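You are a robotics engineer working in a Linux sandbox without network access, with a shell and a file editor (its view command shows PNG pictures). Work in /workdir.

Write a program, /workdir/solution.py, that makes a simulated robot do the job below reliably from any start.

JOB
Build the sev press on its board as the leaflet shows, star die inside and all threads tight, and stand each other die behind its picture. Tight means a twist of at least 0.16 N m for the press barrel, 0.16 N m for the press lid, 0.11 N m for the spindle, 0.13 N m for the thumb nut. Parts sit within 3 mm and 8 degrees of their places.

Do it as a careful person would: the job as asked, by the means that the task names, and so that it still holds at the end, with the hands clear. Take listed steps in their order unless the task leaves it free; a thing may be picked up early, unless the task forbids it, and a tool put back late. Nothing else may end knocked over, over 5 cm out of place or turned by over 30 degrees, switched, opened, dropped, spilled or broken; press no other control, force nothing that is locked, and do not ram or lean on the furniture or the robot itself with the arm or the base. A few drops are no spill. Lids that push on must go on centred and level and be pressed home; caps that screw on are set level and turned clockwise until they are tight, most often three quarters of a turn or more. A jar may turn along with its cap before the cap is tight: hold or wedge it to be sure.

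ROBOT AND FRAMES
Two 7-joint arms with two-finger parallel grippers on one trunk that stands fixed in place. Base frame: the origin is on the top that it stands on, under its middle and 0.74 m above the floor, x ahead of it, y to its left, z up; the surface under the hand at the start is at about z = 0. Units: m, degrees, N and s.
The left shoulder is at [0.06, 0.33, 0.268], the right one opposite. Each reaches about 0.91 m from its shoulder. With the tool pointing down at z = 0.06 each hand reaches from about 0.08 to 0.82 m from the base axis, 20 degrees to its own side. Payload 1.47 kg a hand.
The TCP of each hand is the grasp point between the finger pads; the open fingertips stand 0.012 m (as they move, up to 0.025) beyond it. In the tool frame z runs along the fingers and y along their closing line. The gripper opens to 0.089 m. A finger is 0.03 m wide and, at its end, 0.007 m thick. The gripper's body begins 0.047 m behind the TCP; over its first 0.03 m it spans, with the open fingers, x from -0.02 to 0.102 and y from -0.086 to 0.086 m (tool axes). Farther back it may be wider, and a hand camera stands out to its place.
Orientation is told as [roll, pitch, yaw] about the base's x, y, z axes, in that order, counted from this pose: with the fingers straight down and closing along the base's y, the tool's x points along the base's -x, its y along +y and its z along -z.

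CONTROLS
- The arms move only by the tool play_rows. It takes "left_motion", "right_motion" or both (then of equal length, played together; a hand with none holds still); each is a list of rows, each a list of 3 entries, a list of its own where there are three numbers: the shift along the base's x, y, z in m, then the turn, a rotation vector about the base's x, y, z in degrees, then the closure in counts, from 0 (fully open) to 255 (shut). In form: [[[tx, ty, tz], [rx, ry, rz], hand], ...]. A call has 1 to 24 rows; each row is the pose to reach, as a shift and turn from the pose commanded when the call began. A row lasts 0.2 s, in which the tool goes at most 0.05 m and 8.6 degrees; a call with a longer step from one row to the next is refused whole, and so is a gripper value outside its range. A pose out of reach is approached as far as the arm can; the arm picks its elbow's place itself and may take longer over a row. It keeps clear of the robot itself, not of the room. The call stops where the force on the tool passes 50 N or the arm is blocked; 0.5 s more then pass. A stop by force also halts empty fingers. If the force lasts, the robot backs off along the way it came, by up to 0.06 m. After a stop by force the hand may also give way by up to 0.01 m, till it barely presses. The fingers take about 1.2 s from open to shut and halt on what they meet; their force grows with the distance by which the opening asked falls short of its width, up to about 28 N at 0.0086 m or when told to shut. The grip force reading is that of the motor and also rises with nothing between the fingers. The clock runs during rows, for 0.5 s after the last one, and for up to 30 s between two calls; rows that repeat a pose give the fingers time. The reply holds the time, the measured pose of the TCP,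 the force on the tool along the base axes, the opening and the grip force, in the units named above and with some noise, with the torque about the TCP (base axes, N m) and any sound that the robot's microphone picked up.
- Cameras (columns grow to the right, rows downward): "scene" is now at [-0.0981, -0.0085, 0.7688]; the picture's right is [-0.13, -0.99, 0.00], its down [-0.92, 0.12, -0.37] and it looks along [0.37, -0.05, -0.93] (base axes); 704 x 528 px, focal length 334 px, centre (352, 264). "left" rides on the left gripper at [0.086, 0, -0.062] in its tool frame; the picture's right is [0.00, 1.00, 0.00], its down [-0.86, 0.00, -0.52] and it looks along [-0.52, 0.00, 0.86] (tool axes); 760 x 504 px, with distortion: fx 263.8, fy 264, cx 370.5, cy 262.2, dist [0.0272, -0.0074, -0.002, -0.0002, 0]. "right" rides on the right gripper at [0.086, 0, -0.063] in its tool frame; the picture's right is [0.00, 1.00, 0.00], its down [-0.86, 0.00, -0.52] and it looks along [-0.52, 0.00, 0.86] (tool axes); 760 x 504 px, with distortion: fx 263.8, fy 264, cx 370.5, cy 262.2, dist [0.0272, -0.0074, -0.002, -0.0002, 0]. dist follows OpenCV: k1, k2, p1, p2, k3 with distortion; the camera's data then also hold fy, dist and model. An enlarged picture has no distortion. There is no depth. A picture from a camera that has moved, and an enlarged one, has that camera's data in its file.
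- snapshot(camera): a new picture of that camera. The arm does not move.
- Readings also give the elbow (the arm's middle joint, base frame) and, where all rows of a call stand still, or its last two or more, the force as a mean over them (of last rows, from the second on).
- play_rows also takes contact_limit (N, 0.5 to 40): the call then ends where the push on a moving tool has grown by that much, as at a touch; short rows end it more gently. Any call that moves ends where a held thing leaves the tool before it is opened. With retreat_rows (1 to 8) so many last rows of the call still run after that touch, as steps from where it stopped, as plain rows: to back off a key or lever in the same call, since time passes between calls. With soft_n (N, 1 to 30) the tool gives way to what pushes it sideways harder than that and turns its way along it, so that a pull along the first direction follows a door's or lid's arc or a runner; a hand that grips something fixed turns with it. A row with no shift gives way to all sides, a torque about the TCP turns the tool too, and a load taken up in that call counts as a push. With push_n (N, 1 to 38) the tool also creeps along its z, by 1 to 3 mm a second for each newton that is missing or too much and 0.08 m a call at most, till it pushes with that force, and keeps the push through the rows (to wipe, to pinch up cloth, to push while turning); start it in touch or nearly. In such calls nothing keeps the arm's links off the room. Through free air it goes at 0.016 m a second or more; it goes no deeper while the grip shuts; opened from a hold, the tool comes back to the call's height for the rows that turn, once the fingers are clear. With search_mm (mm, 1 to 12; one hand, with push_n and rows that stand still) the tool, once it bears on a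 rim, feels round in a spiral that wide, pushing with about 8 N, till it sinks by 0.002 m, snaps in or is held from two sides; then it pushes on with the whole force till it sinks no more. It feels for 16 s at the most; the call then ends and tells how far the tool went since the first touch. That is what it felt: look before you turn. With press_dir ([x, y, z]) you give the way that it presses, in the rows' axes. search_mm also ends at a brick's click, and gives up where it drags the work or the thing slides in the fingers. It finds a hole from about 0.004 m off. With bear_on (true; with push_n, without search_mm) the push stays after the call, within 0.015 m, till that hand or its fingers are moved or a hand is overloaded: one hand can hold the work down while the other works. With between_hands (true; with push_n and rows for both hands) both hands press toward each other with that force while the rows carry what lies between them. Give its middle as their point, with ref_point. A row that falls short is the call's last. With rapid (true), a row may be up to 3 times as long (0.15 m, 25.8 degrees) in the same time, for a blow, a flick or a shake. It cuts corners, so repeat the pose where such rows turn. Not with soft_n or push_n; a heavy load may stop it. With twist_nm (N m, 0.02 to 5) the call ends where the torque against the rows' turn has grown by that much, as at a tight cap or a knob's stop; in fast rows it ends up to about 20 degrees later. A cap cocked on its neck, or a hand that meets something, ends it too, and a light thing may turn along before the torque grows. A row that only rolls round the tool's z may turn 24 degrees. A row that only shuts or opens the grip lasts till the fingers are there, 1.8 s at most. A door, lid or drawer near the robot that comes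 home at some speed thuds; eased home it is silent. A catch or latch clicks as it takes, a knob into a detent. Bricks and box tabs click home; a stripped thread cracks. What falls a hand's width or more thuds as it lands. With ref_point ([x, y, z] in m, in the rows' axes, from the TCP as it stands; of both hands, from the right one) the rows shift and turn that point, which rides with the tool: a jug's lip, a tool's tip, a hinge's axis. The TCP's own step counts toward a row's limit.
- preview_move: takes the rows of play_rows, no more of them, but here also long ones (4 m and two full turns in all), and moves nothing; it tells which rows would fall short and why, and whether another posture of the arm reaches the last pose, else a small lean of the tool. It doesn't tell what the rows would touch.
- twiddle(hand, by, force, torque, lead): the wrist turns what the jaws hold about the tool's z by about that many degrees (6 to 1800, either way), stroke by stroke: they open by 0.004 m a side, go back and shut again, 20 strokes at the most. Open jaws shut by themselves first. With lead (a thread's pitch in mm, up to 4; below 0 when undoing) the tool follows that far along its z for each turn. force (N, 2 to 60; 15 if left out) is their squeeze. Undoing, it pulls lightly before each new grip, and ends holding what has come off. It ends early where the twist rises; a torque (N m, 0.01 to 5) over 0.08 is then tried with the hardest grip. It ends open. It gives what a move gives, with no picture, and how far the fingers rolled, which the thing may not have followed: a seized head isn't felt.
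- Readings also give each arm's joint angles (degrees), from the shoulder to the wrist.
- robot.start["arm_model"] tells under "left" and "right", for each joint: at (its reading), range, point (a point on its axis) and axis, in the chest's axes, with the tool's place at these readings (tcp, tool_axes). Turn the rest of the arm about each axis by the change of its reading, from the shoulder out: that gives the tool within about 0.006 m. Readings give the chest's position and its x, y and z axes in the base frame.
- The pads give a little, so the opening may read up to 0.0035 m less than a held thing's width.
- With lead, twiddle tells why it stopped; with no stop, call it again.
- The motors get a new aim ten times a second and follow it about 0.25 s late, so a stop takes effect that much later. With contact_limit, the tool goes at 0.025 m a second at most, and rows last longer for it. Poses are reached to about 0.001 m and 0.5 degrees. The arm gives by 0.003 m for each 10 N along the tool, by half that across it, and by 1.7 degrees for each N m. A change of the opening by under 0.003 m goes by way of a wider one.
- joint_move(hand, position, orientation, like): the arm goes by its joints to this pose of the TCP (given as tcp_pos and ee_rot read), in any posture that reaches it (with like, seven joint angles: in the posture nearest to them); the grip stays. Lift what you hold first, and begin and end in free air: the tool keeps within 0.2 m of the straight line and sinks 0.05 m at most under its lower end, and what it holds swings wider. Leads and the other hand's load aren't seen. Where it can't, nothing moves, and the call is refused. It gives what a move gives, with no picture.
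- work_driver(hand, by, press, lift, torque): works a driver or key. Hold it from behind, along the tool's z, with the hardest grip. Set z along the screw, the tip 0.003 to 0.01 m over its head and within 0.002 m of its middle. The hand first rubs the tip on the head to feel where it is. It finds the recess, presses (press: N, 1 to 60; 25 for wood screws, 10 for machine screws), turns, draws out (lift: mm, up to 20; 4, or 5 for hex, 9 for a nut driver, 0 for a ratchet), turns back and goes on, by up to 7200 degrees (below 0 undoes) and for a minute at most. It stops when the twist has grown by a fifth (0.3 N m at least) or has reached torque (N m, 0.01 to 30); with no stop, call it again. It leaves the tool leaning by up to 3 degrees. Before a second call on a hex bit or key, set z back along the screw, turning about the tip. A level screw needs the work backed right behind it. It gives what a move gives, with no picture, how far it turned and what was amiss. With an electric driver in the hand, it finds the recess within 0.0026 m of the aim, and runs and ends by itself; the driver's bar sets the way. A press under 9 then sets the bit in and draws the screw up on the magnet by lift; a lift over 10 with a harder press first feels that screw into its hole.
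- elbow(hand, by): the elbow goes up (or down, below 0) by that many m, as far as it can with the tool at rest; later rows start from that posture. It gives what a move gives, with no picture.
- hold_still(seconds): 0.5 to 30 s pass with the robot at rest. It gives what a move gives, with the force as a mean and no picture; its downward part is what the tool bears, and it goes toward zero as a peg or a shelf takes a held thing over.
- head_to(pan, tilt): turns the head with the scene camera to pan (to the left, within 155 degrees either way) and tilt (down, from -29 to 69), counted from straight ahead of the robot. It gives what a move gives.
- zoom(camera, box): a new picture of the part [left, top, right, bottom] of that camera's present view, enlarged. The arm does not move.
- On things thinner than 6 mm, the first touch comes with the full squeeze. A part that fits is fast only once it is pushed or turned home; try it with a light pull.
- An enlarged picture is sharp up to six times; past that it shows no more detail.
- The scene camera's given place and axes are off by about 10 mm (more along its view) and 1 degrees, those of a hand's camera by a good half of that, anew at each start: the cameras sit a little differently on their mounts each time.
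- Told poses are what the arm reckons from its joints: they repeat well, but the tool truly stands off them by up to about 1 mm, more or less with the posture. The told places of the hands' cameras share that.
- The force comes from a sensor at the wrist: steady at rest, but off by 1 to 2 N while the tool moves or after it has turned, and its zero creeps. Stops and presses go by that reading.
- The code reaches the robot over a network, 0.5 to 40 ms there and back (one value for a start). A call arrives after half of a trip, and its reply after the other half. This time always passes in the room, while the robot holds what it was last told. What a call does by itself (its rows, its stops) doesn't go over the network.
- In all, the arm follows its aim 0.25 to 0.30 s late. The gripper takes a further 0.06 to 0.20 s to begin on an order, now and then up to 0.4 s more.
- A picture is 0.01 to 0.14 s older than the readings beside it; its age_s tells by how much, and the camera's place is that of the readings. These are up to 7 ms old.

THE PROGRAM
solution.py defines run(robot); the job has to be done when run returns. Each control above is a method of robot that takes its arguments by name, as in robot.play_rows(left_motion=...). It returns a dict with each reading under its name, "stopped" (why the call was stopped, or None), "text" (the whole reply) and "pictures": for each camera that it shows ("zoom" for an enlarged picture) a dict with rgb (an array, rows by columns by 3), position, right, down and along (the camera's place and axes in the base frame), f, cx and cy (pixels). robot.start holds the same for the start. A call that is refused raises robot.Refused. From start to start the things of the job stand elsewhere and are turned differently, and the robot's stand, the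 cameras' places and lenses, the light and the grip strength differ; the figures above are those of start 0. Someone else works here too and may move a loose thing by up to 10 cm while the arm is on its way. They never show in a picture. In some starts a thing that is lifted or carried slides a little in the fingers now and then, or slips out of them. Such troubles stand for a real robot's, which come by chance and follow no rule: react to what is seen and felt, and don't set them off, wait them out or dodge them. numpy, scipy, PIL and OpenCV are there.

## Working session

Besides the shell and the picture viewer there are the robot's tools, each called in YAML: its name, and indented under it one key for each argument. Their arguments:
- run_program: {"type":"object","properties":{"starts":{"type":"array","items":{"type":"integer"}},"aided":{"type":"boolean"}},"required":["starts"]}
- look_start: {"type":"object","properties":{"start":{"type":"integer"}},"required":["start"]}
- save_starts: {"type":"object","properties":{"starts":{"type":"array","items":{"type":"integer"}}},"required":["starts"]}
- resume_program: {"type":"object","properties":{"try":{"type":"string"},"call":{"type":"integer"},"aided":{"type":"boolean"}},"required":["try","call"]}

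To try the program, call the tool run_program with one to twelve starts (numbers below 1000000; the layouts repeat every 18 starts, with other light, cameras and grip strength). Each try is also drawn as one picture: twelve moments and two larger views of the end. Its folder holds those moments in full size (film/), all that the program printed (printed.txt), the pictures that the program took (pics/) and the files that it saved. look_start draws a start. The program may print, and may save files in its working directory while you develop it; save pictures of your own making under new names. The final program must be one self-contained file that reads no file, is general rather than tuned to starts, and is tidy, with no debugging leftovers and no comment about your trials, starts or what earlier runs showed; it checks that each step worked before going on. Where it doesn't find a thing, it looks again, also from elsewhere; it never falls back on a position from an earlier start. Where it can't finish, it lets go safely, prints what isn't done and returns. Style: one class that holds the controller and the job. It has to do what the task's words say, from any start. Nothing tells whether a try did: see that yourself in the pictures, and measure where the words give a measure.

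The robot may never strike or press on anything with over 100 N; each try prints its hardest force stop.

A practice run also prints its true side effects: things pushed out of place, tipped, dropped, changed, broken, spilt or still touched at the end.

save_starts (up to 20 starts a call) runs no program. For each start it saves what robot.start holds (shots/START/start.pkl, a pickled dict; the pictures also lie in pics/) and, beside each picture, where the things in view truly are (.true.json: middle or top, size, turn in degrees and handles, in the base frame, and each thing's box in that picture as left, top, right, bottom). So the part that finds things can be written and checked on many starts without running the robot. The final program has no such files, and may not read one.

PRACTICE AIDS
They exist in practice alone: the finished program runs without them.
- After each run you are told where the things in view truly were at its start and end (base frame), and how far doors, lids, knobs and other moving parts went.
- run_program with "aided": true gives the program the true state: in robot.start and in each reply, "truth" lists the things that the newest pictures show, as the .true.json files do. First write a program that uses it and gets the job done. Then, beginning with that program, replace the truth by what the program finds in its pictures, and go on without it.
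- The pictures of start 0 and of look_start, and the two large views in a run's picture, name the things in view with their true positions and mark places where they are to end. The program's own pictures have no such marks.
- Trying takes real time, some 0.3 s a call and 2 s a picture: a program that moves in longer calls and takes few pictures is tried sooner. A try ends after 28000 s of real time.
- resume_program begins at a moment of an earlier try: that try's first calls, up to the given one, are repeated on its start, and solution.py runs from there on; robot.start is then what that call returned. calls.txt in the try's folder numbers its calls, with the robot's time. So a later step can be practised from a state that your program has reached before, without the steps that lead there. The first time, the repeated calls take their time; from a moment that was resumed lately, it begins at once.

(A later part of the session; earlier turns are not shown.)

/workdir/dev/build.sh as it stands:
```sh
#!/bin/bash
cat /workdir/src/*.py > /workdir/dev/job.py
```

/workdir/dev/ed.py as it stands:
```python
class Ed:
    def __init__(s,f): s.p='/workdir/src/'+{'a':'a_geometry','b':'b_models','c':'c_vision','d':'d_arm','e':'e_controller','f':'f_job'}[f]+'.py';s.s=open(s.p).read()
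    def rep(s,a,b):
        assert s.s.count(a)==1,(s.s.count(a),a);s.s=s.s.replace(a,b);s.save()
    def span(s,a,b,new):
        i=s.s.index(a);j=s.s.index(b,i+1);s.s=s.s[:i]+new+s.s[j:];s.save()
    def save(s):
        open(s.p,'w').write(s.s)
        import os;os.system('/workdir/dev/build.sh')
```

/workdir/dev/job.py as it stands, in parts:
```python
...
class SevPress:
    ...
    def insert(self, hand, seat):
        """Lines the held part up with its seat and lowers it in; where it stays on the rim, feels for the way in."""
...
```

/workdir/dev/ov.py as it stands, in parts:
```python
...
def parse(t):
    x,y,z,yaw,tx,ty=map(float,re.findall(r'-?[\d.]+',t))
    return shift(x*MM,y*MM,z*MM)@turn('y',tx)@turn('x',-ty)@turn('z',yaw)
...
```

run_program:
  starts: [90,91,92,93,94,95,96,97,98,99,100,101]

```text
start 90: the program ran to its end; ended at 1018 s after 495 calls; force stops 0; side effects: none; picture: runs/044_start90/film.png
truly, at the start (base frame, m): press board middle [0.193, -0.096, 0.012], turned -89.0 degrees; die ring middle [0.334, 0.004, 0.01], turned -114.0 degrees; fine die middle [0.301, -0.311, 0.029], turned -90.0 degrees; coarse die middle [0.181, -0.31, 0.029], turned -90.0 degrees; ribbon die middle [0.361, -0.311, 0.029], turned -90.0 degrees; three hole die middle [0.241, -0.31, 0.029], turned -90.0 degrees; star die middle [0.261, -0.462, 0.026], turned -81.0 degrees; piston middle [0.417, 0.103, 0.037], turned 88.0 degrees; cross handle middle [0.134, 0.084, 0.008], turned 19.0 degrees; press barrel middle [0.285, 0.353, 0.048], turned 51.0 degrees; press lid middle [0.037, 0.183, 0.014], turned 149.0 degrees; spindle middle [0.34, -0.449, 0.062], turned -81.0 degrees; thumb nut middle [0.258, 0.127, 0.01],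 turned -106.0 degrees; sev press leaflet middle [0.524, -0.154, 0.133], turned -93.0 degrees; parts holder middle [0.301, -0.455, 0.02], turned -81.0 degrees; die holder middle [0.271, -0.31, 0.009], turned -90.0 degrees
truly, at the end (base frame, m): press board middle [0.193, -0.096, 0.012], turned -89.0 degrees; die ring middle [0.192, -0.031, 0.026], turned -151.0 degrees; fine die middle [0.234, -0.12, 0.036], turned -89.0 degrees; coarse die middle [0.235, -0.187, 0.036], turned -88.0 degrees; ribbon die middle [0.177, -0.121, 0.036], turned -88.0 degrees; three hole die middle [0.178, -0.188, 0.036], turned -89.0 degrees; piston middle [0.192, -0.031, 0.059], turned 93.0 degrees; cross handle middle [0.191, -0.03, 0.182], turned 94.0 degrees; press barrel middle [0.192, -0.031, 0.07], turned 66.0 degrees; press lid middle [0.192, -0.031, 0.12], turned -113.0 degrees; spindle middle [0.192, -0.031, 0.147], turned 94.0 degrees; thumb nut middle [0.192, -0.031, 0.196], turned 43.0 degrees; parts holder middle [0.3, -0.455, 0.02], turned -81.0 degrees; die holder middle [0.299, -0.307, 0.009], turned -90.0 degrees; sev press leaflet middle [0.524, -0.154, 0.133], turned -93.0 degrees
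The press is built and the dies stand in their slots.

start 91: the program ran to its end; ended at 1012 s after 477 calls; force stops 0; side effects: none; picture: runs/044_start91/film.png
truly, at the start (base frame, m): press board middle [0.297, 0.061, 0.012], turned -95.0 degrees; die ring middle [0.325, 0.349, 0.01], turned -49.0 degrees; fine die middle [0.346, -0.154, 0.029], turned -101.0 degrees; coarse die middle [0.228, -0.131, 0.029], turned -101.0 degrees; ribbon die middle [0.405, -0.165, 0.029], turned -101.0 degrees; three hole die middle [0.287, -0.142, 0.029], turned -101.0 degrees; star die middle [0.289, -0.321, 0.026], turned -67.0 degrees; piston middle [0.301, 0.254, 0.037], turned -69.0 degrees; cross handle middle [0.462, 0.169, 0.008], turned 51.0 degrees; press barrel middle [0.143, 0.224, 0.048], turned -127.0 degrees; press lid middle [0.289, 0.523, 0.014], turned -83.0 degrees; spindle middle [0.363, -0.29, 0.062], turned -67.0 degrees; thumb nut middle [0.507, 0.418, 0.01], turned -147.0 degrees; die holder middle [0.316, -0.148, 0.009], turned -101.0 degrees; parts holder middle [0.326, -0.305, 0.02], turned -67.0 degrees; sev press leaflet middle [0.641, 0.106, 0.133], turned -93.0 degrees
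truly, at the end (base frame, m): press board middle [0.297, 0.061, 0.012], turned -95.0 degrees; die ring middle [0.302, 0.126, 0.026], turned -97.0 degrees; fine die middle [0.335, 0.032, 0.036], turned -95.0 degrees; coarse die middle [0.33, -0.034, 0.036], turned -95.0 degrees; ribbon die middle [0.278, 0.037, 0.036], turned -95.0 degrees; three hole die middle [0.273, -0.029, 0.036], turned -95.0 degrees; piston middle [0.303, 0.126, 0.059], turned -81.0 degrees; cross handle middle [0.302, 0.125, 0.182], turned -98.0 degrees; press barrel middle [0.302, 0.126, 0.07], turned -48.0 degrees; press lid middle [0.302, 0.126, 0.12], turned -106.0 degrees; spindle middle [0.302, 0.126, 0.147], turned 82.0 degrees; thumb nut middle [0.302, 0.126, 0.196], turned -140.0 degrees; parts holder middle [0.325, -0.305, 0.02], turned -67.0 degrees
The press is built and the dies stand in their slots.

start 92: the program ran to its end; ended at 1044 s after 508 calls; force stops 0; side effects: none; picture: runs/044_start92/film.png
truly, at the start (base frame, m): press board middle [0.311, 0.012, 0.012], turned -112.0 degrees; die ring middle [0.298, 0.338, 0.01], turned -17.0 degrees; fine die middle [0.34, -0.215, 0.029], turned -66.0 degrees; coarse die middle [0.231, -0.264, 0.029], turned -66.0 degrees; ribbon die middle [0.395, -0.19, 0.029], turned -66.0 degrees; three hole die middle [0.286, -0.24, 0.029], turned -66.0 degrees; star die middle [0.26, -0.363, 0.026], turned -94.0 degrees; piston middle [0.147, 0.216, 0.037], turned 174.0 degrees; cross handle middle [0.324, 0.195, 0.008], turned 3.0 degrees; press barrel middle [0.487, 0.343, 0.048], turned 177.0 degrees; press lid middle [0.497, 0.04, 0.014], turned 83.0 degrees; spindle middle [0.34, -0.368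, 0.062], turned -94.0 degrees; thumb nut middle [0.257, 0.253, 0.01], turned 160.0 degrees; die holder middle [0.313, -0.227, 0.009], turned -66.0 degrees; parts holder middle [0.3, -0.366, 0.02], turned -94.0 degrees; sev press leaflet middle [0.658, 0.003, 0.133], turned -94.0 degrees
truly, at the end (base frame, m): press board middle [0.31, 0.013, 0.012], turned -112.0 degrees; die ring middle [0.334, 0.073, 0.026], turned -54.0 degrees; fine die middle [0.338, -0.026, 0.036], turned -112.0 degrees; coarse die middle [0.313, -0.088, 0.036], turned -112.0 degrees; ribbon die middle [0.284, -0.004, 0.036], turned 68.0 degrees; three hole die middle [0.26, -0.066, 0.036], turned -112.0 degrees; cross handle middle [0.334, 0.073, 0.182], turned -113.0 degrees; press barrel middle [0.334, 0.073, 0.07], turned -177.0 degrees; press lid middle [0.334, 0.073, 0.12], turned 139.0 degrees; spindle middle [0.334, 0.073, 0.147], turned 68.0 degrees; thumb nut middle [0.334, 0.073, 0.196], turned -23.0 degrees; parts holder middle [0.3, -0.366, 0.02], turned -94.0 degrees; die holder middle [0.313, -0.227, 0.009], turned -66.0 degrees
The press is built and the dies stand in their slots.

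start 93: the program ran to its end; ended at 1015 s after 465 calls; force stops 0; side effects: none; picture: runs/044_start93/film.png
truly, at the start (base frame, m): press board middle [0.35, -0.127, 0.012], turned -94.0 degrees; die ring middle [0.484, 0.241, 0.01], turned 98.0 degrees; fine die middle [0.302, -0.323, 0.029], turned -85.0 degrees; coarse die middle [0.183, -0.333, 0.029], turned -85.0 degrees; ribbon die middle [0.362, -0.318, 0.029], turned -85.0 degrees; three hole die middle [0.242, -0.328, 0.029], turned -85.0 degrees; star die middle [0.179, -0.473, 0.026], turned -82.0 degrees; piston middle [0.232, -0.103, 0.037], turned 9.0 degrees; cross handle middle [0.356, 0.159, 0.008], turned -88.0 degrees; press barrel middle [0.133, 0.091, 0.048], turned 77.0 degrees; press lid middle [0.225, 0.246, 0.014], turned 118.0 degrees; spindle middle [0.258, -0.463, 0.062], turned -82.0 degrees; thumb nut middle [0.253, 0.107, 0.01], turned -166.0 degrees; sev press leaflet middle [0.551, -0.12, 0.133], turned -94.0 degrees; die holder middle [0.272, -0.326, 0.009], turned -85.0 degrees; parts holder middle [0.218, -0.468, 0.02], turned -82.0 degrees
truly, at the end (base frame, m): press board middle [0.349, -0.127, 0.012], turned -94.0 degrees; die ring middle [0.353, -0.062, 0.026], turned 84.0 degrees; fine die middle [0.388, -0.154, 0.036], turned 86.0 degrees; coarse die middle [0.384, -0.221, 0.036], turned -93.0 degrees; ribbon die middle [0.331, -0.151, 0.036], turned 86.0 degrees; three hole die middle [0.327, -0.218, 0.036], turned -93.0 degrees; star die middle [0.353, -0.062, 0.021], turned 117.0 degrees; piston middle [0.353, -0.062, 0.059], turned 1.0 degrees; cross handle middle [0.354, -0.062, 0.182], turned -93.0 degrees; press barrel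 middle [0.353, -0.062, 0.07], turned 115.0 degrees; press lid middle [0.353, -0.062, 0.119], turned -179.0 degrees; spindle middle [0.353, -0.062, 0.146], turned 85.0 degrees; thumb nut middle [0.353, -0.062, 0.196], turned -155.0 degrees; parts holder middle [0.218, -0.468, 0.02], turned -82.0 degrees; die holder middle [0.302, -0.327, 0.009], turned -86.0 degrees; header post middle [0.363, 0.79, 0.099], turned -90.0 degrees
The press is built and the dies stand in their slots.

start 94: the program ran to its end; ended at 947 s after 447 calls; force stops 0; side effects: none; picture: runs/044_start94/film.png
truly, at the start (base frame, m): press board middle [0.306, 0.065, 0.012], turned -97.0 degrees; die ring middle [0.448, 0.078, 0.01], turned -179.0 degrees; fine die middle [0.417, -0.139, 0.029], turned -97.0 degrees; coarse die middle [0.298, -0.125, 0.029], turned -97.0 degrees; ribbon die middle [0.477, -0.147, 0.029], turned -97.0 degrees; three hole die middle [0.358, -0.132, 0.029], turned -97.0 degrees; star die middle [0.294, -0.277, 0.026], turned -95.0 degrees; piston middle [0.371, 0.518, 0.037], turned -129.0 degrees; cross handle middle [0.422, 0.245, 0.008], turned 8.0 degrees; press barrel middle [0.268, 0.34, 0.048], turned 169.0 degrees; press lid middle [0.359, 0.343, 0.014], turned 128.0 degrees; spindle middle [0.373, -0.283, 0.062], turned -95.0 degrees; thumb nut middle [0.204, 0.335, 0.01], turned -54.0 degrees; die holder middle [0.388, -0.136, 0.009], turned -97.0 degrees; sev press leaflet middle [0.639, 0.177, 0.133], turned -94.0 degrees; parts holder middle [0.333, -0.28, 0.02], turned -95.0 degrees
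truly, at the end (base frame, m): press board middle [0.306, 0.065, 0.012], turned -97.0 degrees; die ring middle [0.313, 0.129, 0.026], turned -159.0 degrees; fine die middle [0.343, 0.035, 0.036], turned -97.0 degrees; coarse die middle [0.335, -0.031, 0.035], turned -97.0 degrees; ribbon die middle [0.286, 0.042, 0.035], turned -98.0 degrees; three hole die middle [0.278, -0.025, 0.036], turned -97.0 degrees; piston middle [0.314, 0.129, 0.059], turned 174.0 degrees; cross handle middle [0.314, 0.129, 0.182], turned -99.0 degrees; press barrel middle [0.313, 0.129, 0.07], turned 177.0 degrees; press lid middle [0.313, 0.129, 0.119], turned 154.0 degrees; spindle middle [0.313, 0.129, 0.146], turned -8.0 degrees; thumb nut middle [0.313, 0.129, 0.196], turned -20.0 degrees; parts holder middle [0.333, -0.28, 0.02], turned -95.0 degrees
The press is built and the dies stand in their slots.

start 95: the program ran to its end; ended at 952 s after 440 calls; force stops 0; side effects: none; picture: runs/044_start95/film.png
truly, at the start (base frame, m): press board middle [0.365, -0.197, 0.012], turned -96.0 degrees; die ring middle [0.137, 0.146, 0.01], turned -53.0 degrees; fine die middle [0.383, -0.43, 0.029], turned -77.0 degrees; coarse die middle [0.266, -0.456, 0.029], turned -77.0 degrees; ribbon die middle [0.442, -0.416, 0.029], turned -77.0 degrees; three hole die middle [0.325, -0.443, 0.029], turned -77.0 degrees; star die middle [0.435, -0.569, 0.026], turned -91.0 degrees; piston middle [0.233, -0.121, 0.037], turned -57.0 degrees; cross handle middle [0.464, 0.046, 0.008], turned 161.0 degrees; press barrel middle [0.097, 0.016, 0.048], turned -48.0 degrees; press lid middle [0.323, 0.153, 0.014], turned 74.0 degrees; spindle middle [0.515,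 -0.57, 0.062], turned -91.0 degrees; thumb nut middle [0.22, -0.014, 0.01], turned 161.0 degrees; die holder middle [0.354, -0.436, 0.009], turned -77.0 degrees; parts holder middle [0.475, -0.57, 0.02], turned -91.0 degrees; sev press leaflet middle [0.646, -0.267, 0.133], turned -96.0 degrees
truly, at the end (base frame, m): press board middle [0.365, -0.197, 0.012], turned -96.0 degrees; die ring middle [0.372, -0.132, 0.026], turned -99.0 degrees; fine die middle [0.403, -0.226, 0.036], turned 84.0 degrees; coarse die middle [0.396, -0.293, 0.036], turned 84.0 degrees; ribbon die middle [0.346, -0.22, 0.036], turned 84.0 degrees; three hole die middle [0.339, -0.287, 0.036], turned 84.0 degrees; star die middle [0.372, -0.133, 0.021], turned 87.0 degrees; piston middle [0.372, -0.132, 0.059], turned -39.0 degrees; cross handle middle [0.372, -0.133, 0.182], turned 85.0 degrees; press barrel middle [0.372, -0.132, 0.07], turned 22.0 degrees; press lid middle [0.372, -0.132, 0.12], turned 106.0 degrees; spindle middle [0.372, -0.132, 0.147], turned -6.0 degrees; thumb nut middle [0.372, -0.132, 0.196], turned -158.0 degrees; die holder middle [0.354, -0.436, 0.009], turned -77.0 degrees; parts holder middle [0.475, -0.57, 0.02], turned -91.0 degrees; organic garam masala box middle [0.218, 0.7, 0.055], turned -92.0 degrees
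The press is built and the dies stand in their slots.

start 96: the program ran to its end; ended at 1348 s after 717 calls; force stops 0; side effects: none; picture: runs/044_start96/film.png
truly, at the start (base frame, m): press board middle [0.218, -0.03, 0.012], turned -93.0 degrees; die ring middle [0.378, 0.315, 0.01], turned 5.0 degrees; fine die middle [0.318, -0.218, 0.029], turned -88.0 degrees; coarse die middle [0.198, -0.222, 0.029], turned -88.0 degrees; ribbon die middle [0.378, -0.216, 0.029], turned -88.0 degrees; three hole die middle [0.258, -0.22, 0.029], turned -88.0 degrees; star die middle [0.199, -0.329, 0.026], turned -97.0 degrees; piston middle [0.354, -0.042, 0.037], turned 77.0 degrees; cross handle middle [0.366, 0.192, 0.008], turned -134.0 degrees; press barrel middle [0.167, 0.222, 0.048], turned 13.0 degrees; press lid middle [0.189, 0.448, 0.014], turned -103.0 degrees; spindle middle [0.278, -0.338, 0.062], turned -97.0 degrees; thumb nut middle [0.189, 0.289, 0.01], turned -9.0 degrees; sev press leaflet middle [0.541, -0.137, 0.133], turned -97.0 degrees; die holder middle [0.288, -0.219, 0.009], turned -88.0 degrees; parts holder middle [0.238, -0.333, 0.02], turned -97.0 degrees
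truly, at the end (base frame, m): press board middle [0.218, -0.031, 0.012], turned -93.0 degrees; die ring middle [0.222, 0.034, 0.026], turned -36.0 degrees; fine die middle [0.256, -0.058, 0.036], turned -93.0 degrees; coarse die middle [0.252, -0.124, 0.036], turned 86.0 degrees; ribbon die middle [0.199, -0.055, 0.035], turned -93.0 degrees; three hole die middle [0.196, -0.122, 0.035], turned 87.0 degrees; piston middle [0.222, 0.035, 0.059], turned 95.0 degrees; cross handle middle [0.222, 0.034, 0.182], turned 81.0 degrees; press barrel middle [0.222, 0.034, 0.07], turned 31.0 degrees; press lid middle [0.222, 0.034, 0.119], turned -134.0 degrees; spindle middle [0.222, 0.034, 0.146], turned -6.0 degrees; thumb nut middle [0.222, 0.034, 0.196], turned -14.0 degrees; parts holder middle [0.238, -0.333, 0.02], turned -97.0 degrees; die holder middle [0.288, -0.219, 0.009], turned -88.0 degrees
The press is built and the dies stand in their slots.

start 97: the program ran to its end; ended at 1036 s after 465 calls; force stops 0; side effects: none; picture: runs/044_start97/film.png
truly, at the start (base frame, m): press board middle [0.311, -0.025, 0.012], turned -107.0 degrees; die ring middle [0.37, 0.386, 0.01], turned 0.0 degrees; fine die middle [0.336, -0.253, 0.029], turned -89.0 degrees; coarse die middle [0.216, -0.255, 0.029], turned -89.0 degrees; ribbon die middle [0.396, -0.251, 0.029], turned -89.0 degrees; three hole die middle [0.276, -0.254, 0.029], turned -89.0 degrees; star die middle [0.238, -0.38, 0.026], turned -117.0 degrees; piston middle [0.582, 0.17, 0.037], turned 140.0 degrees; cross handle middle [0.459, -0.029, 0.008], turned 96.0 degrees; press barrel middle [0.562, 0.314, 0.048], turned -84.0 degrees; press lid middle [0.325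, 0.199, 0.014], turned 113.0 degrees; spindle middle [0.309, -0.417, 0.062], turned -117.0 degrees; thumb nut middle [0.275, 0.27, 0.01], turned 169.0 degrees; sev press leaflet middle [0.618, -0.095, 0.133], turned -86.0 degrees; die holder middle [0.306, -0.253, 0.009], turned -89.0 degrees; parts holder middle [0.274, -0.398, 0.02], turned -117.0 degrees
truly, at the end (base frame, m): press board middle [0.31, -0.023, 0.012], turned -108.0 degrees; die ring middle [0.33, 0.039, 0.026], turned -50.0 degrees; fine die middle [0.341, -0.059, 0.036], turned -107.0 degrees; coarse die middle [0.32, -0.123, 0.036], turned -108.0 degrees; ribbon die middle [0.286, -0.041, 0.035], turned -108.0 degrees; three hole die middle [0.266, -0.105, 0.036], turned -108.0 degrees; piston middle [0.33, 0.039, 0.059], turned -4.0 degrees; cross handle middle [0.329, 0.039, 0.182], turned 72.0 degrees; press barrel middle [0.33, 0.039, 0.07], turned -77.0 degrees; press lid middle [0.33, 0.039, 0.12], turned 170.0 degrees; spindle middle [0.33, 0.039, 0.147], turned -18.0 degrees; thumb nut middle [0.33, 0.039, 0.196], turned -162.0 degrees; parts holder middle [0.274, -0.398, 0.02], turned -117.0 degrees; die holder middle [0.305, -0.253, 0.009], turned -89.0 degrees
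The press is built and the dies stand in their slots.

start 98: the program ran to its end; ended at 990 s after 459 calls; force stops 0; side effects: none; picture: runs/044_start98/film.png
truly, at the start (base frame, m): press board middle [0.344, -0.026, 0.012], turned 98.0 degrees; die ring middle [0.12, 0.198, 0.01], turned 42.0 degrees; fine die middle [0.395, -0.236, 0.029], turned -76.0 degrees; coarse die middle [0.279, -0.265, 0.029], turned -76.0 degrees; ribbon die middle [0.453, -0.222, 0.029], turned -76.0 degrees; three hole die middle [0.337, -0.25, 0.029], turned -76.0 degrees; star die middle [0.294, -0.379, 0.026], turned -104.0 degrees; piston middle [0.191, -0.111, 0.037], turned 64.0 degrees; cross handle middle [0.205, 0.117, 0.008], turned 95.0 degrees; press barrel middle [0.481, -0.052, 0.048], turned -67.0 degrees; press lid middle [0.361, 0.187, 0.014], turned -92.0 degrees; spindle middle [0.372, -0.399, 0.062], turned -104.0 degrees; thumb nut middle [0.479, 0.34, 0.01], turned -167.0 degrees; die holder middle [0.366, -0.243, 0.009], turned -76.0 degrees; parts holder middle [0.333, -0.389, 0.02], turned -104.0 degrees; sev press leaflet middle [0.648, 0.042, 0.133], turned -96.0 degrees
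truly, at the end (base frame, m): press board middle [0.344, -0.026, 0.012], turned 98.0 degrees; die ring middle [0.353, -0.09, 0.026], turned 36.0 degrees; fine die middle [0.301, -0.007, 0.036], turned -82.0 degrees; coarse die middle [0.292, 0.06, 0.036], turned -82.0 degrees; ribbon die middle [0.357, 0.001, 0.036], turned -82.0 degrees; three hole die middle [0.348, 0.068, 0.036], turned -82.0 degrees; star die middle [0.353, -0.09, 0.021], turned -177.0 degrees; piston middle [0.353, -0.09, 0.059], turned 86.0 degrees; cross handle middle [0.353, -0.091, 0.182], turned 99.0 degrees; press barrel middle [0.353, -0.09, 0.07], turned -2.0 degrees; press lid middle [0.353, -0.09, 0.12], turned -41.0 degrees; spindle middle [0.353, -0.09, 0.147], turned 10.0 degrees; thumb nut middle [0.353, -0.09, 0.196], turned -172.0 degrees; parts holder middle [0.333, -0.389, 0.02], turned -104.0 degrees; die holder middle [0.365, -0.243, 0.009], turned -76.0 degrees
The press is built and the dies stand in their slots.

start 99: the program ran to its end; ended at 980 s after 456 calls; force stops 0; side effects: none; picture: runs/044_start99/film.png
truly, at the start (base frame, m): press board middle [0.338, 0.07, 0.012], turned -90.0 degrees; die ring middle [0.4, 0.498, 0.01], turned -136.0 degrees; fine die middle [0.324, -0.154, 0.029], turned -101.0 degrees; coarse die middle [0.207, -0.131, 0.029], turned -101.0 degrees; ribbon die middle [0.383, -0.166, 0.029], turned -101.0 degrees; three hole die middle [0.265, -0.142, 0.029], turned -101.0 degrees; star die middle [0.238, -0.319, 0.026], turned -63.0 degrees; piston middle [0.206, 0.202, 0.037], turned 172.0 degrees; cross handle middle [0.27, 0.328, 0.008], turned -45.0 degrees; press barrel middle [0.469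, 0.11, 0.048], turned -22.0 degrees; press lid middle [0.375, 0.298, 0.014], turned 171.0 degrees; spindle middle [0.309, -0.283, 0.062], turned -63.0 degrees; thumb nut middle [0.395, 0.396, 0.01], turned -170.0 degrees; sev press leaflet middle [0.628, 0.157, 0.133], turned -87.0 degrees; die holder middle [0.295, -0.148, 0.009], turned -101.0 degrees; parts holder middle [0.273, -0.301, 0.02], turned -63.0 degrees
truly, at the end (base frame, m): press board middle [0.338, 0.068, 0.012], turned -90.0 degrees; die ring middle [0.338, 0.133, 0.026], turned 88.0 degrees; fine die middle [0.379, 0.044, 0.036], turned -90.0 degrees; coarse die middle [0.378, -0.023, 0.036], turned -89.0 degrees; ribbon die middle [0.321, 0.044, 0.035], turned -89.0 degrees; three hole die middle [0.321, -0.024, 0.035], turned -90.0 degrees; cross handle middle [0.338, 0.133, 0.182], turned -89.0 degrees; press barrel middle [0.338, 0.133, 0.07], turned 33.0 degrees; press lid middle [0.338, 0.133, 0.12], turned -152.0 degrees; spindle middle [0.338, 0.133, 0.147], turned 89.0 degrees; thumb nut middle [0.338, 0.133, 0.196], turned 94.0 degrees; parts holder middle [0.273, -0.301, 0.02], turned -63.0 degrees
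The press is built and the dies stand in their slots.

start 100: the program ran to its end; ended at 1143 s after 563 calls; force stops 0; side effects: none; picture: runs/044_start100/film.png
truly, at the start (base frame, m): press board middle [0.265, -0.089, 0.012], turned -89.0 degrees; die ring middle [0.389, 0.121, 0.01], turned -24.0 degrees; fine die middle [0.3, -0.294, 0.029], turned -93.0 degrees; coarse die middle [0.18, -0.287, 0.029], turned -93.0 degrees; ribbon die middle [0.36, -0.297, 0.029], turned -93.0 degrees; three hole die middle [0.24, -0.29, 0.029], turned -93.0 degrees; star die middle [0.247, -0.428, 0.026], turned -75.0 degrees; piston middle [0.122, -0.079, 0.037], turned 81.0 degrees; cross handle middle [0.397, -0.029, 0.008], turned -112.0 degrees; press barrel middle [0.382, 0.248, 0.048], turned 152.0 degrees; press lid middle [0.228, 0.212, 0.014], turned -158.0 degrees; spindle middle [0.324, -0.407, 0.062], turned -75.0 degrees; thumb nut middle [0.425, 0.353, 0.01], turned 55.0 degrees; sev press leaflet middle [0.602, -0.019, 0.133], turned -94.0 degrees; die holder middle [0.27, -0.292, 0.009], turned -93.0 degrees; parts holder middle [0.286, -0.417, 0.02], turned -75.0 degrees
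truly, at the end (base frame, m): press board middle [0.266, -0.089, 0.012], turned -89.0 degrees; die ring middle [0.264, -0.024, 0.026], turned -91.0 degrees; fine die middle [0.307, -0.114, 0.036], turned -88.0 degrees; coarse die middle [0.307, -0.18, 0.036], turned -88.0 degrees; ribbon die middle [0.25, -0.115, 0.036], turned -89.0 degrees; three hole die middle [0.25, -0.182, 0.036], turned -89.0 degrees; cross handle middle [0.265, -0.024, 0.182], turned -89.0 degrees; press barrel middle [0.264, -0.024, 0.07], turned 177.0 degrees; press lid middle [0.264, -0.024, 0.119], turned -109.0 degrees; spindle middle [0.264, -0.024, 0.146], turned 90.0 degrees; thumb nut middle [0.264, -0.024, 0.196], turned 40.0 degrees; parts holder middle [0.286, -0.417, 0.02], turned -75.0 degrees; die holder middle [0.294, -0.283, 0.009], turned -93.0 degrees
The press is built and the dies stand in their slots.

start 101: the program ran to its end; ended at 947 s after 435 calls; force stops 0; side effects: none; picture: runs/044_start101/film.png
truly, at the start (base frame, m): press board middle [0.309, 0.077, 0.012], turned -94.0 degrees; die ring middle [0.279, 0.511, 0.01], turned 166.0 degrees; fine die middle [0.333, -0.156, 0.029], turned -87.0 degrees; coarse die middle [0.213, -0.162, 0.029], turned -87.0 degrees; ribbon die middle [0.393, -0.153, 0.029], turned -87.0 degrees; three hole die middle [0.273, -0.159, 0.029], turned -87.0 degrees; star die middle [0.227, -0.274, 0.026], turned -116.0 degrees; piston middle [0.365, 0.413, 0.037], turned 32.0 degrees; cross handle middle [0.493, -0.02, 0.008], turned 82.0 degrees; press barrel middle [0.367, 0.282, 0.048], turned 160.0 degrees; press lid middle [0.498, 0.377, 0.014], turned 92.0 degrees; spindle middle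 [0.298, -0.31, 0.062], turned -116.0 degrees; thumb nut middle [0.268, 0.256, 0.01], turned 127.0 degrees; sev press leaflet middle [0.66, 0.106, 0.133], turned -88.0 degrees; die holder middle [0.303, -0.157, 0.009], turned -87.0 degrees
truly, at the end (base frame, m): press board middle [0.308, 0.077, 0.012], turned -94.0 degrees; die ring middle [0.313, 0.142, 0.026], turned 83.0 degrees; fine die middle [0.347, 0.049, 0.035], turned -94.0 degrees; coarse die middle [0.341, -0.017, 0.035], turned -94.0 degrees; ribbon die middle [0.29, 0.054, 0.036], turned -94.0 degrees; three hole die middle [0.284, -0.013, 0.036], turned -93.0 degrees; piston middle [0.314, 0.142, 0.059], turned -21.0 degrees; cross handle middle [0.313, 0.142, 0.182], turned 85.0 degrees; press barrel middle [0.313, 0.142, 0.07], turned -161.0 degrees; press lid middle [0.313, 0.142, 0.12], turned 127.0 degrees; spindle middle [0.313, 0.142, 0.147], turned -4.0 degrees; thumb nut middle [0.313, 0.142, 0.196], turned 121.0 degrees; parts holder middle [0.263, -0.292, 0.02], turned -116.0 degrees
The press is built and the dies stand in their slots.
```

```bash
cd /workdir; ls runs/044_start96; ls runs/044_start96/film; cat runs/044_start96/printed.txt; head -c 1500 runs/044_start96/calls.txt; echo; tail -n 40 runs/044_start96/calls.txt | cut -c1-250
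```

```text
calls.txt
film
film.png
pics
printed.txt
solution.py
00_0s.png
01_64s.png
02_103s.png
03_152s.png
04_193s.png
05_268s.png
06_337s.png
07_468s.png
08_583s.png
09_935s.png
10_1107s.png
11_1348s.png
The press is built and the dies stand in their slots.
1 0.1 s preview_move
2 1.2 s play_rows
3 5.0 s joint_move
4 5.1 s preview_move
5 5.8 s play_rows
6 9.3 s joint_move
7 9.4 s zoom
8 9.5 s zoom
9 9.6 s zoom
10 9.6 s zoom
11 9.7 s zoom
12 9.7 s zoom
13 38.7 s preview_move
14 44.1 s play_rows
15 46.2 s play_rows
16 46.3 s zoom
17 46.4 s preview_move
18 49.9 s play_rows
19 50.0 s zoom
20 50.0 s preview_move
21 53.6 s play_rows
22 53.7 s zoom
23 55.0 s preview_move
24 56.6 s play_rows
25 59.6 s joint_move
26 59.6 s preview_move
27 64.2 s play_rows
28 64.3 s zoom
29 64.3 s preview_move
30 67.9 s play_rows
31 68.0 s zoom
32 68.0 s preview_move
33 71.6 s play_rows
34 71.7 s zoom
35 72.8 s preview_move
36 74.3 s play_rows
37 77.1 s joint_move
38 77.1 s zoom
39 77.5 s zoom
40 77.7 s zoom
41 77.9 s zoom
42 77.9 s zoom
43 78.0 s zoom
44 78.0 s zoom
45 97.4 s preview_move
46 102.7 s play_rows
47 102.8 s zoom
48 103.0 s zoom
49 103.1 s preview_move
50 105.5 s play_rows
51 107.3 s joint_move
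52 107.3 s preview_move
53 111.1 s play_rows
54 111.1 s zoom
55 111.3 s zoom
56 113.4 s play_rows
57 113.4 s preview_move
58 116.4 s play_rows
59 116.5 s zoom
60 118.3 s play_rows
61 118.4 s zoom
62 120.0 s play_rows
63 122.4 s play_rows
64 124.0 s play_rows
65 126.2 s play_rows
66 126.2 s preview_move
67 129.6 s play_rows
68 129.6 s zoom
69 131.6 s play_rows
70 131.7 s zoom
71 133.4 s play_rows
72 136.1 s play_rows
73 137.5 s play_rows
74 139.5 s play_rows
75 139.5 s zoom
76 139.7 s zoom
77 139.8 s preview_move
78 141.8 s play_rows
79 143.5 s joint_mov
678 1227.1 s play_rows
679 1288.9 s twiddle
680 1289.8 s play_rows
681 1289.9 s zoom
682 1290.2 s zoom
683 1291.6 s play_rows
684 1316.2 s twiddle
685 1317.1 s play_rows
686 1317.2 s zoom
687 1317.4 s zoom
688 1318.9 s play_rows
689 1320.2 s play_rows
690 1321.4 s play_rows
691 1322.6 s play_rows
692 1323.8 s play_rows
693 1325.0 s play_rows
694 1326.1 s play_rows
695 1327.3 s play_rows
696 1328.5 s play_rows
697 1329.7 s play_rows
698 1330.8 s play_rows
699 1332.0 s play_rows
700 1333.2 s play_rows
701 1334.4 s play_rows
702 1335.5 s play_rows
703 1336.7 s play_rows
704 1338.1 s play_rows
705 1340.1 s play_rows
706 1340.1 s zoom
707 1340.4 s zoom
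708 1341.9 s play_rows
709 1343.5 s play_rows
710 1343.5 s preview_move
711 1344.4 s play_rows
712 1347.0 s joint_move
713 1347.1 s zoom
714 1347.4 s zoom
715 1347.5 s zoom
716 1347.6 s zoom
717 1347.7 s zoom
```

View /workdir/runs/044_start96/film.png

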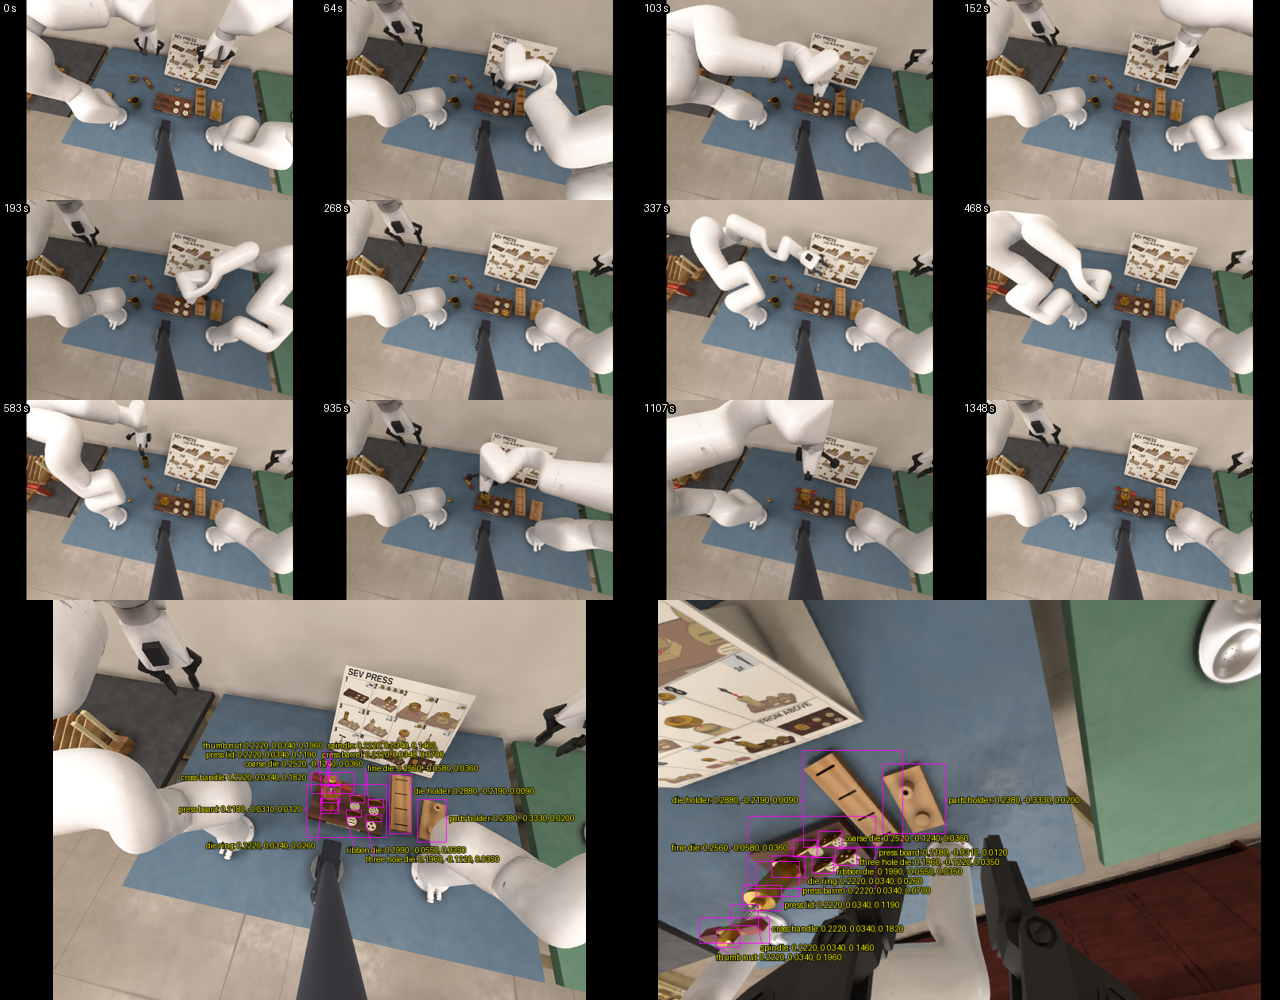

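```bash
cd /workdir; cat > dev/sheet.py <<'E'
import sys,glob,os,cv2,numpy as np
def zooms(d):
    calls=[l.split() for l in open(d+'/calls.txt')]
    ids=[(int(c[0]),float(c[1])) for c in calls if c[-1]=='zoom']
    pics=sorted(glob.glob(d+'/pics/*_zoom.png'),key=lambda p:int(os.path.basename(p).split('_')[0]))
    return list(zip(ids[-len(pics):],pics))
def sheet(items,cols,w,out):
    h=w*2//3;ims=[]
    for lab,p in items:
        im=cv2.resize(cv2.imread(p),(w,h),interpolation=cv2.INTER_AREA);cv2.putText(im,lab,(3,13),0,0.45,(0,0,0),3);cv2.putText(im,lab,(3,13),0,0.45,(0,255,255),1);ims.append(im)
    while len(ims)%cols: ims.append(np.zeros_like(ims[0]))
    cv2.imwrite(out,np.vstack([np.hstack(ims[i:i+cols]) for i in range(0,len(ims),cols)]))
if __name__=='__main__':
    d='/workdir/runs/%03d_start%s'%(int(sys.argv[1]),sys.argv[2]);a,b=int(sys.argv[3]),int(sys.argv[4])
    z=[('%d %.0fs'%i,p) for i,p in zooms(d) if a<=i[0]<=b];print(len(z))
    cols=int(sys.argv[5]) if len(sys.argv)>5 else 9
    sheet(z,cols,1530//cols,'/workdir/pics/o.png')
E
ls runs/044_start96/pics | wc -l; grep -c zoom runs/044_start96/calls.txt; grep -n twiddle runs/044_start96/calls.txt | cut -d: -f2 | tr '\n' ';'; python3 dev/sheet.py 44 96 150 500
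```

```text
374
184
446 698.5 s twiddle;525 887.7 s twiddle;565 997.5 s twiddle;570 1034.9 s twiddle;674 1223.8 s twiddle;679 1288.9 s twiddle;684 1316.2 s twiddle;76
```

View /workdir/pics/o.png

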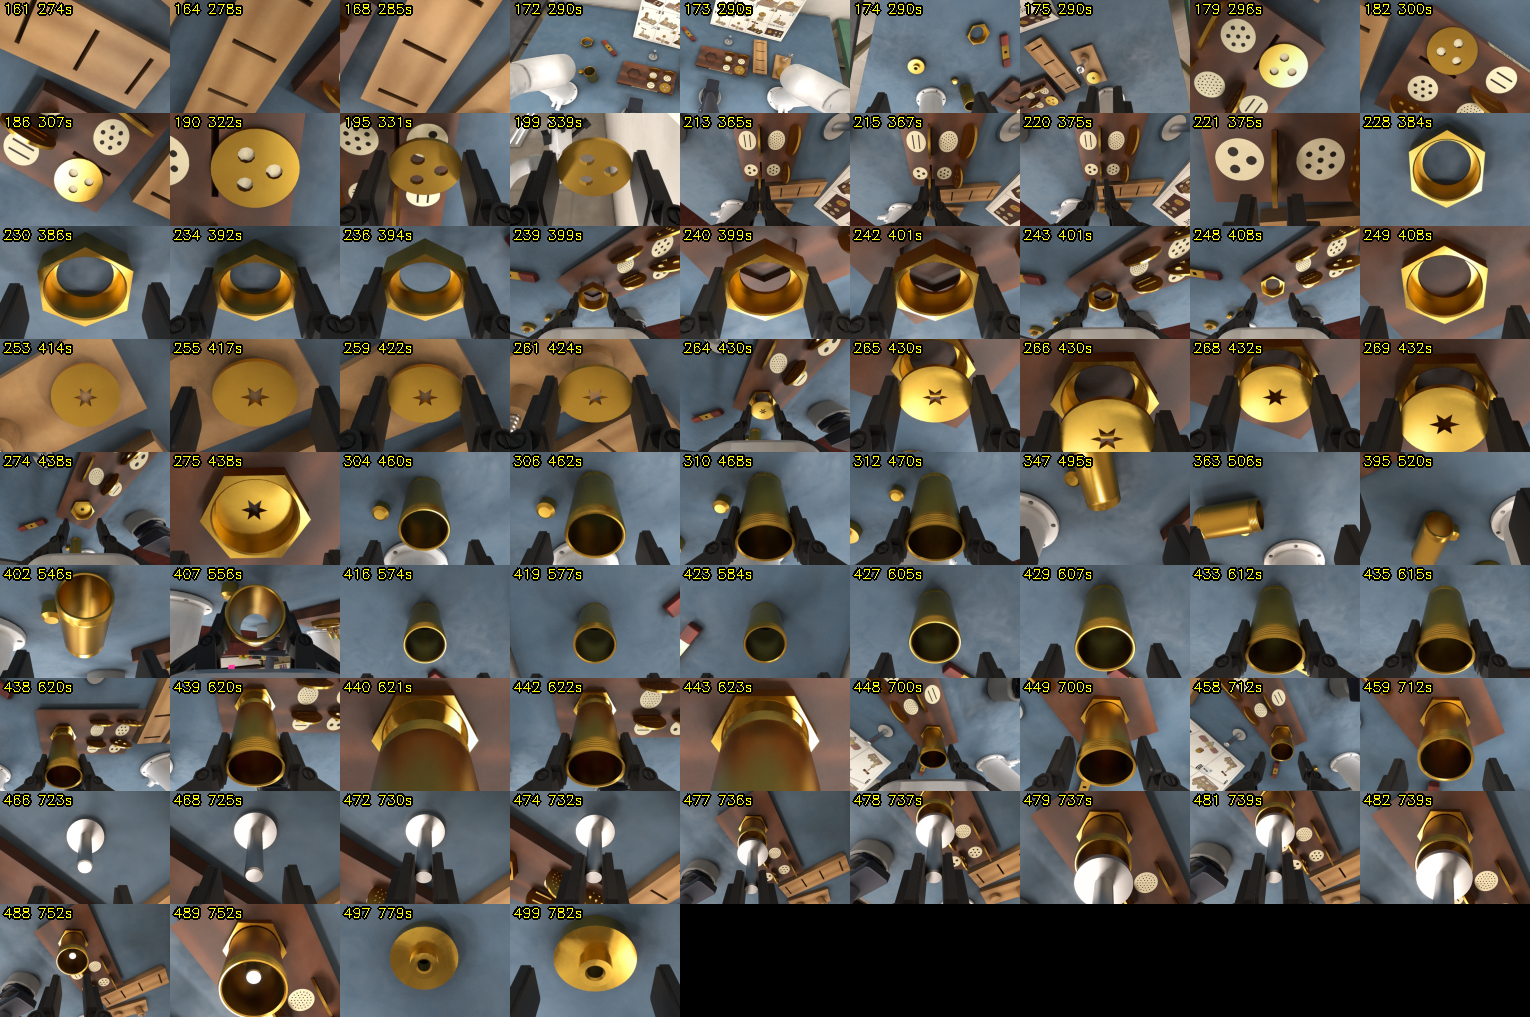

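```bash
cd /workdir; cat > dev/verify.py <<'E'
import sys;sys.path.insert(0,'/workdir/dev')
from sheet import *
items=[]
for d in sorted(glob.glob('/workdir/runs/%03d_*'%int(sys.argv[1])),key=lambda d:int(d.split('start')[1])):
    k=d.split('start')[1];z=zooms(d);tw=[int(l.split()[0]) for l in open(d+'/calls.txt') if 'twiddle' in l]
    if not tw: continue
    before=[p for i,p in z if i[0]<tw[0]]
    def starness(p):
        im=cv2.imread(p).astype(float);h,w=im.shape[:2];c=im[h//4:3*h//4,w//3:2*w//3]
        return ((c[...,2]>1.8*c[...,0])&(c[...,2]>90)).mean()
    back=int(dict(a.split('=') for a in sys.argv[2:]).get(k,10))
    items+=[(k+' star',before[-back]),(k+' end',z[-5][1])]
sheet(items,6,255,'/workdir/pics/o.png')
E
python3 dev/verify.py 44 96=22
```

```text
(no output)
```

View /workdir/pics/o.png

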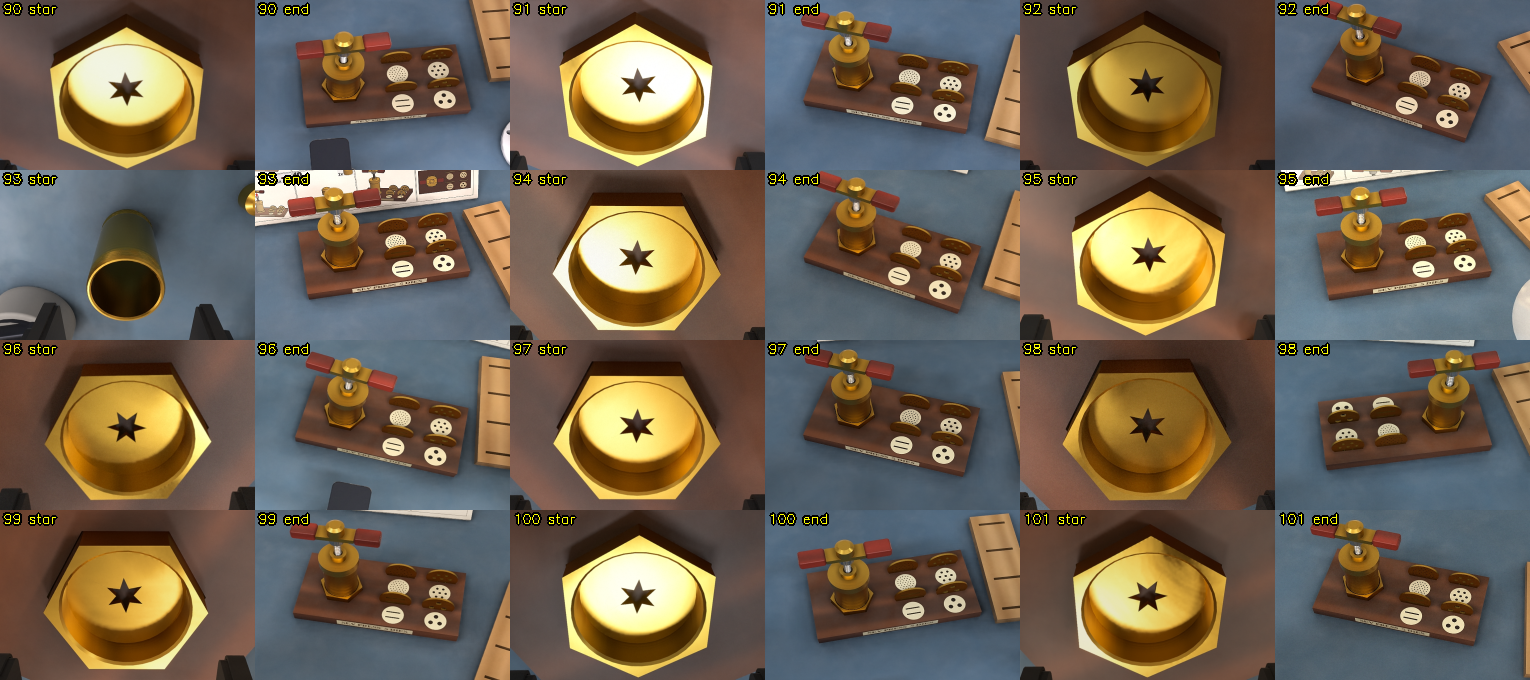

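```bash
cd /workdir/dev; python3 - <<'E'
from ed import Ed
f=Ed('f')
f.rep('''            except LookupError as trouble:
                reason = trouble
''','''            except LookupError as trouble:
                print(f"Setback: {trouble}.")
                reason = trouble
''')
f.rep('''            raise RuntimeError(f"the {name} doesn't get tight")
''','''            raise RuntimeError(f"the {name} doesn't get tight")
        print(f"The {name} is tight at {max(twists):.2f} N m.")
''')
E
cd ..; cp dev/job.py solution.py; python3 -c "import ast;ast.parse(open('solution.py').read())"; rm -rf /tmp/src_045; cp -r src /tmp/src_045
```

```text
(no output)
```

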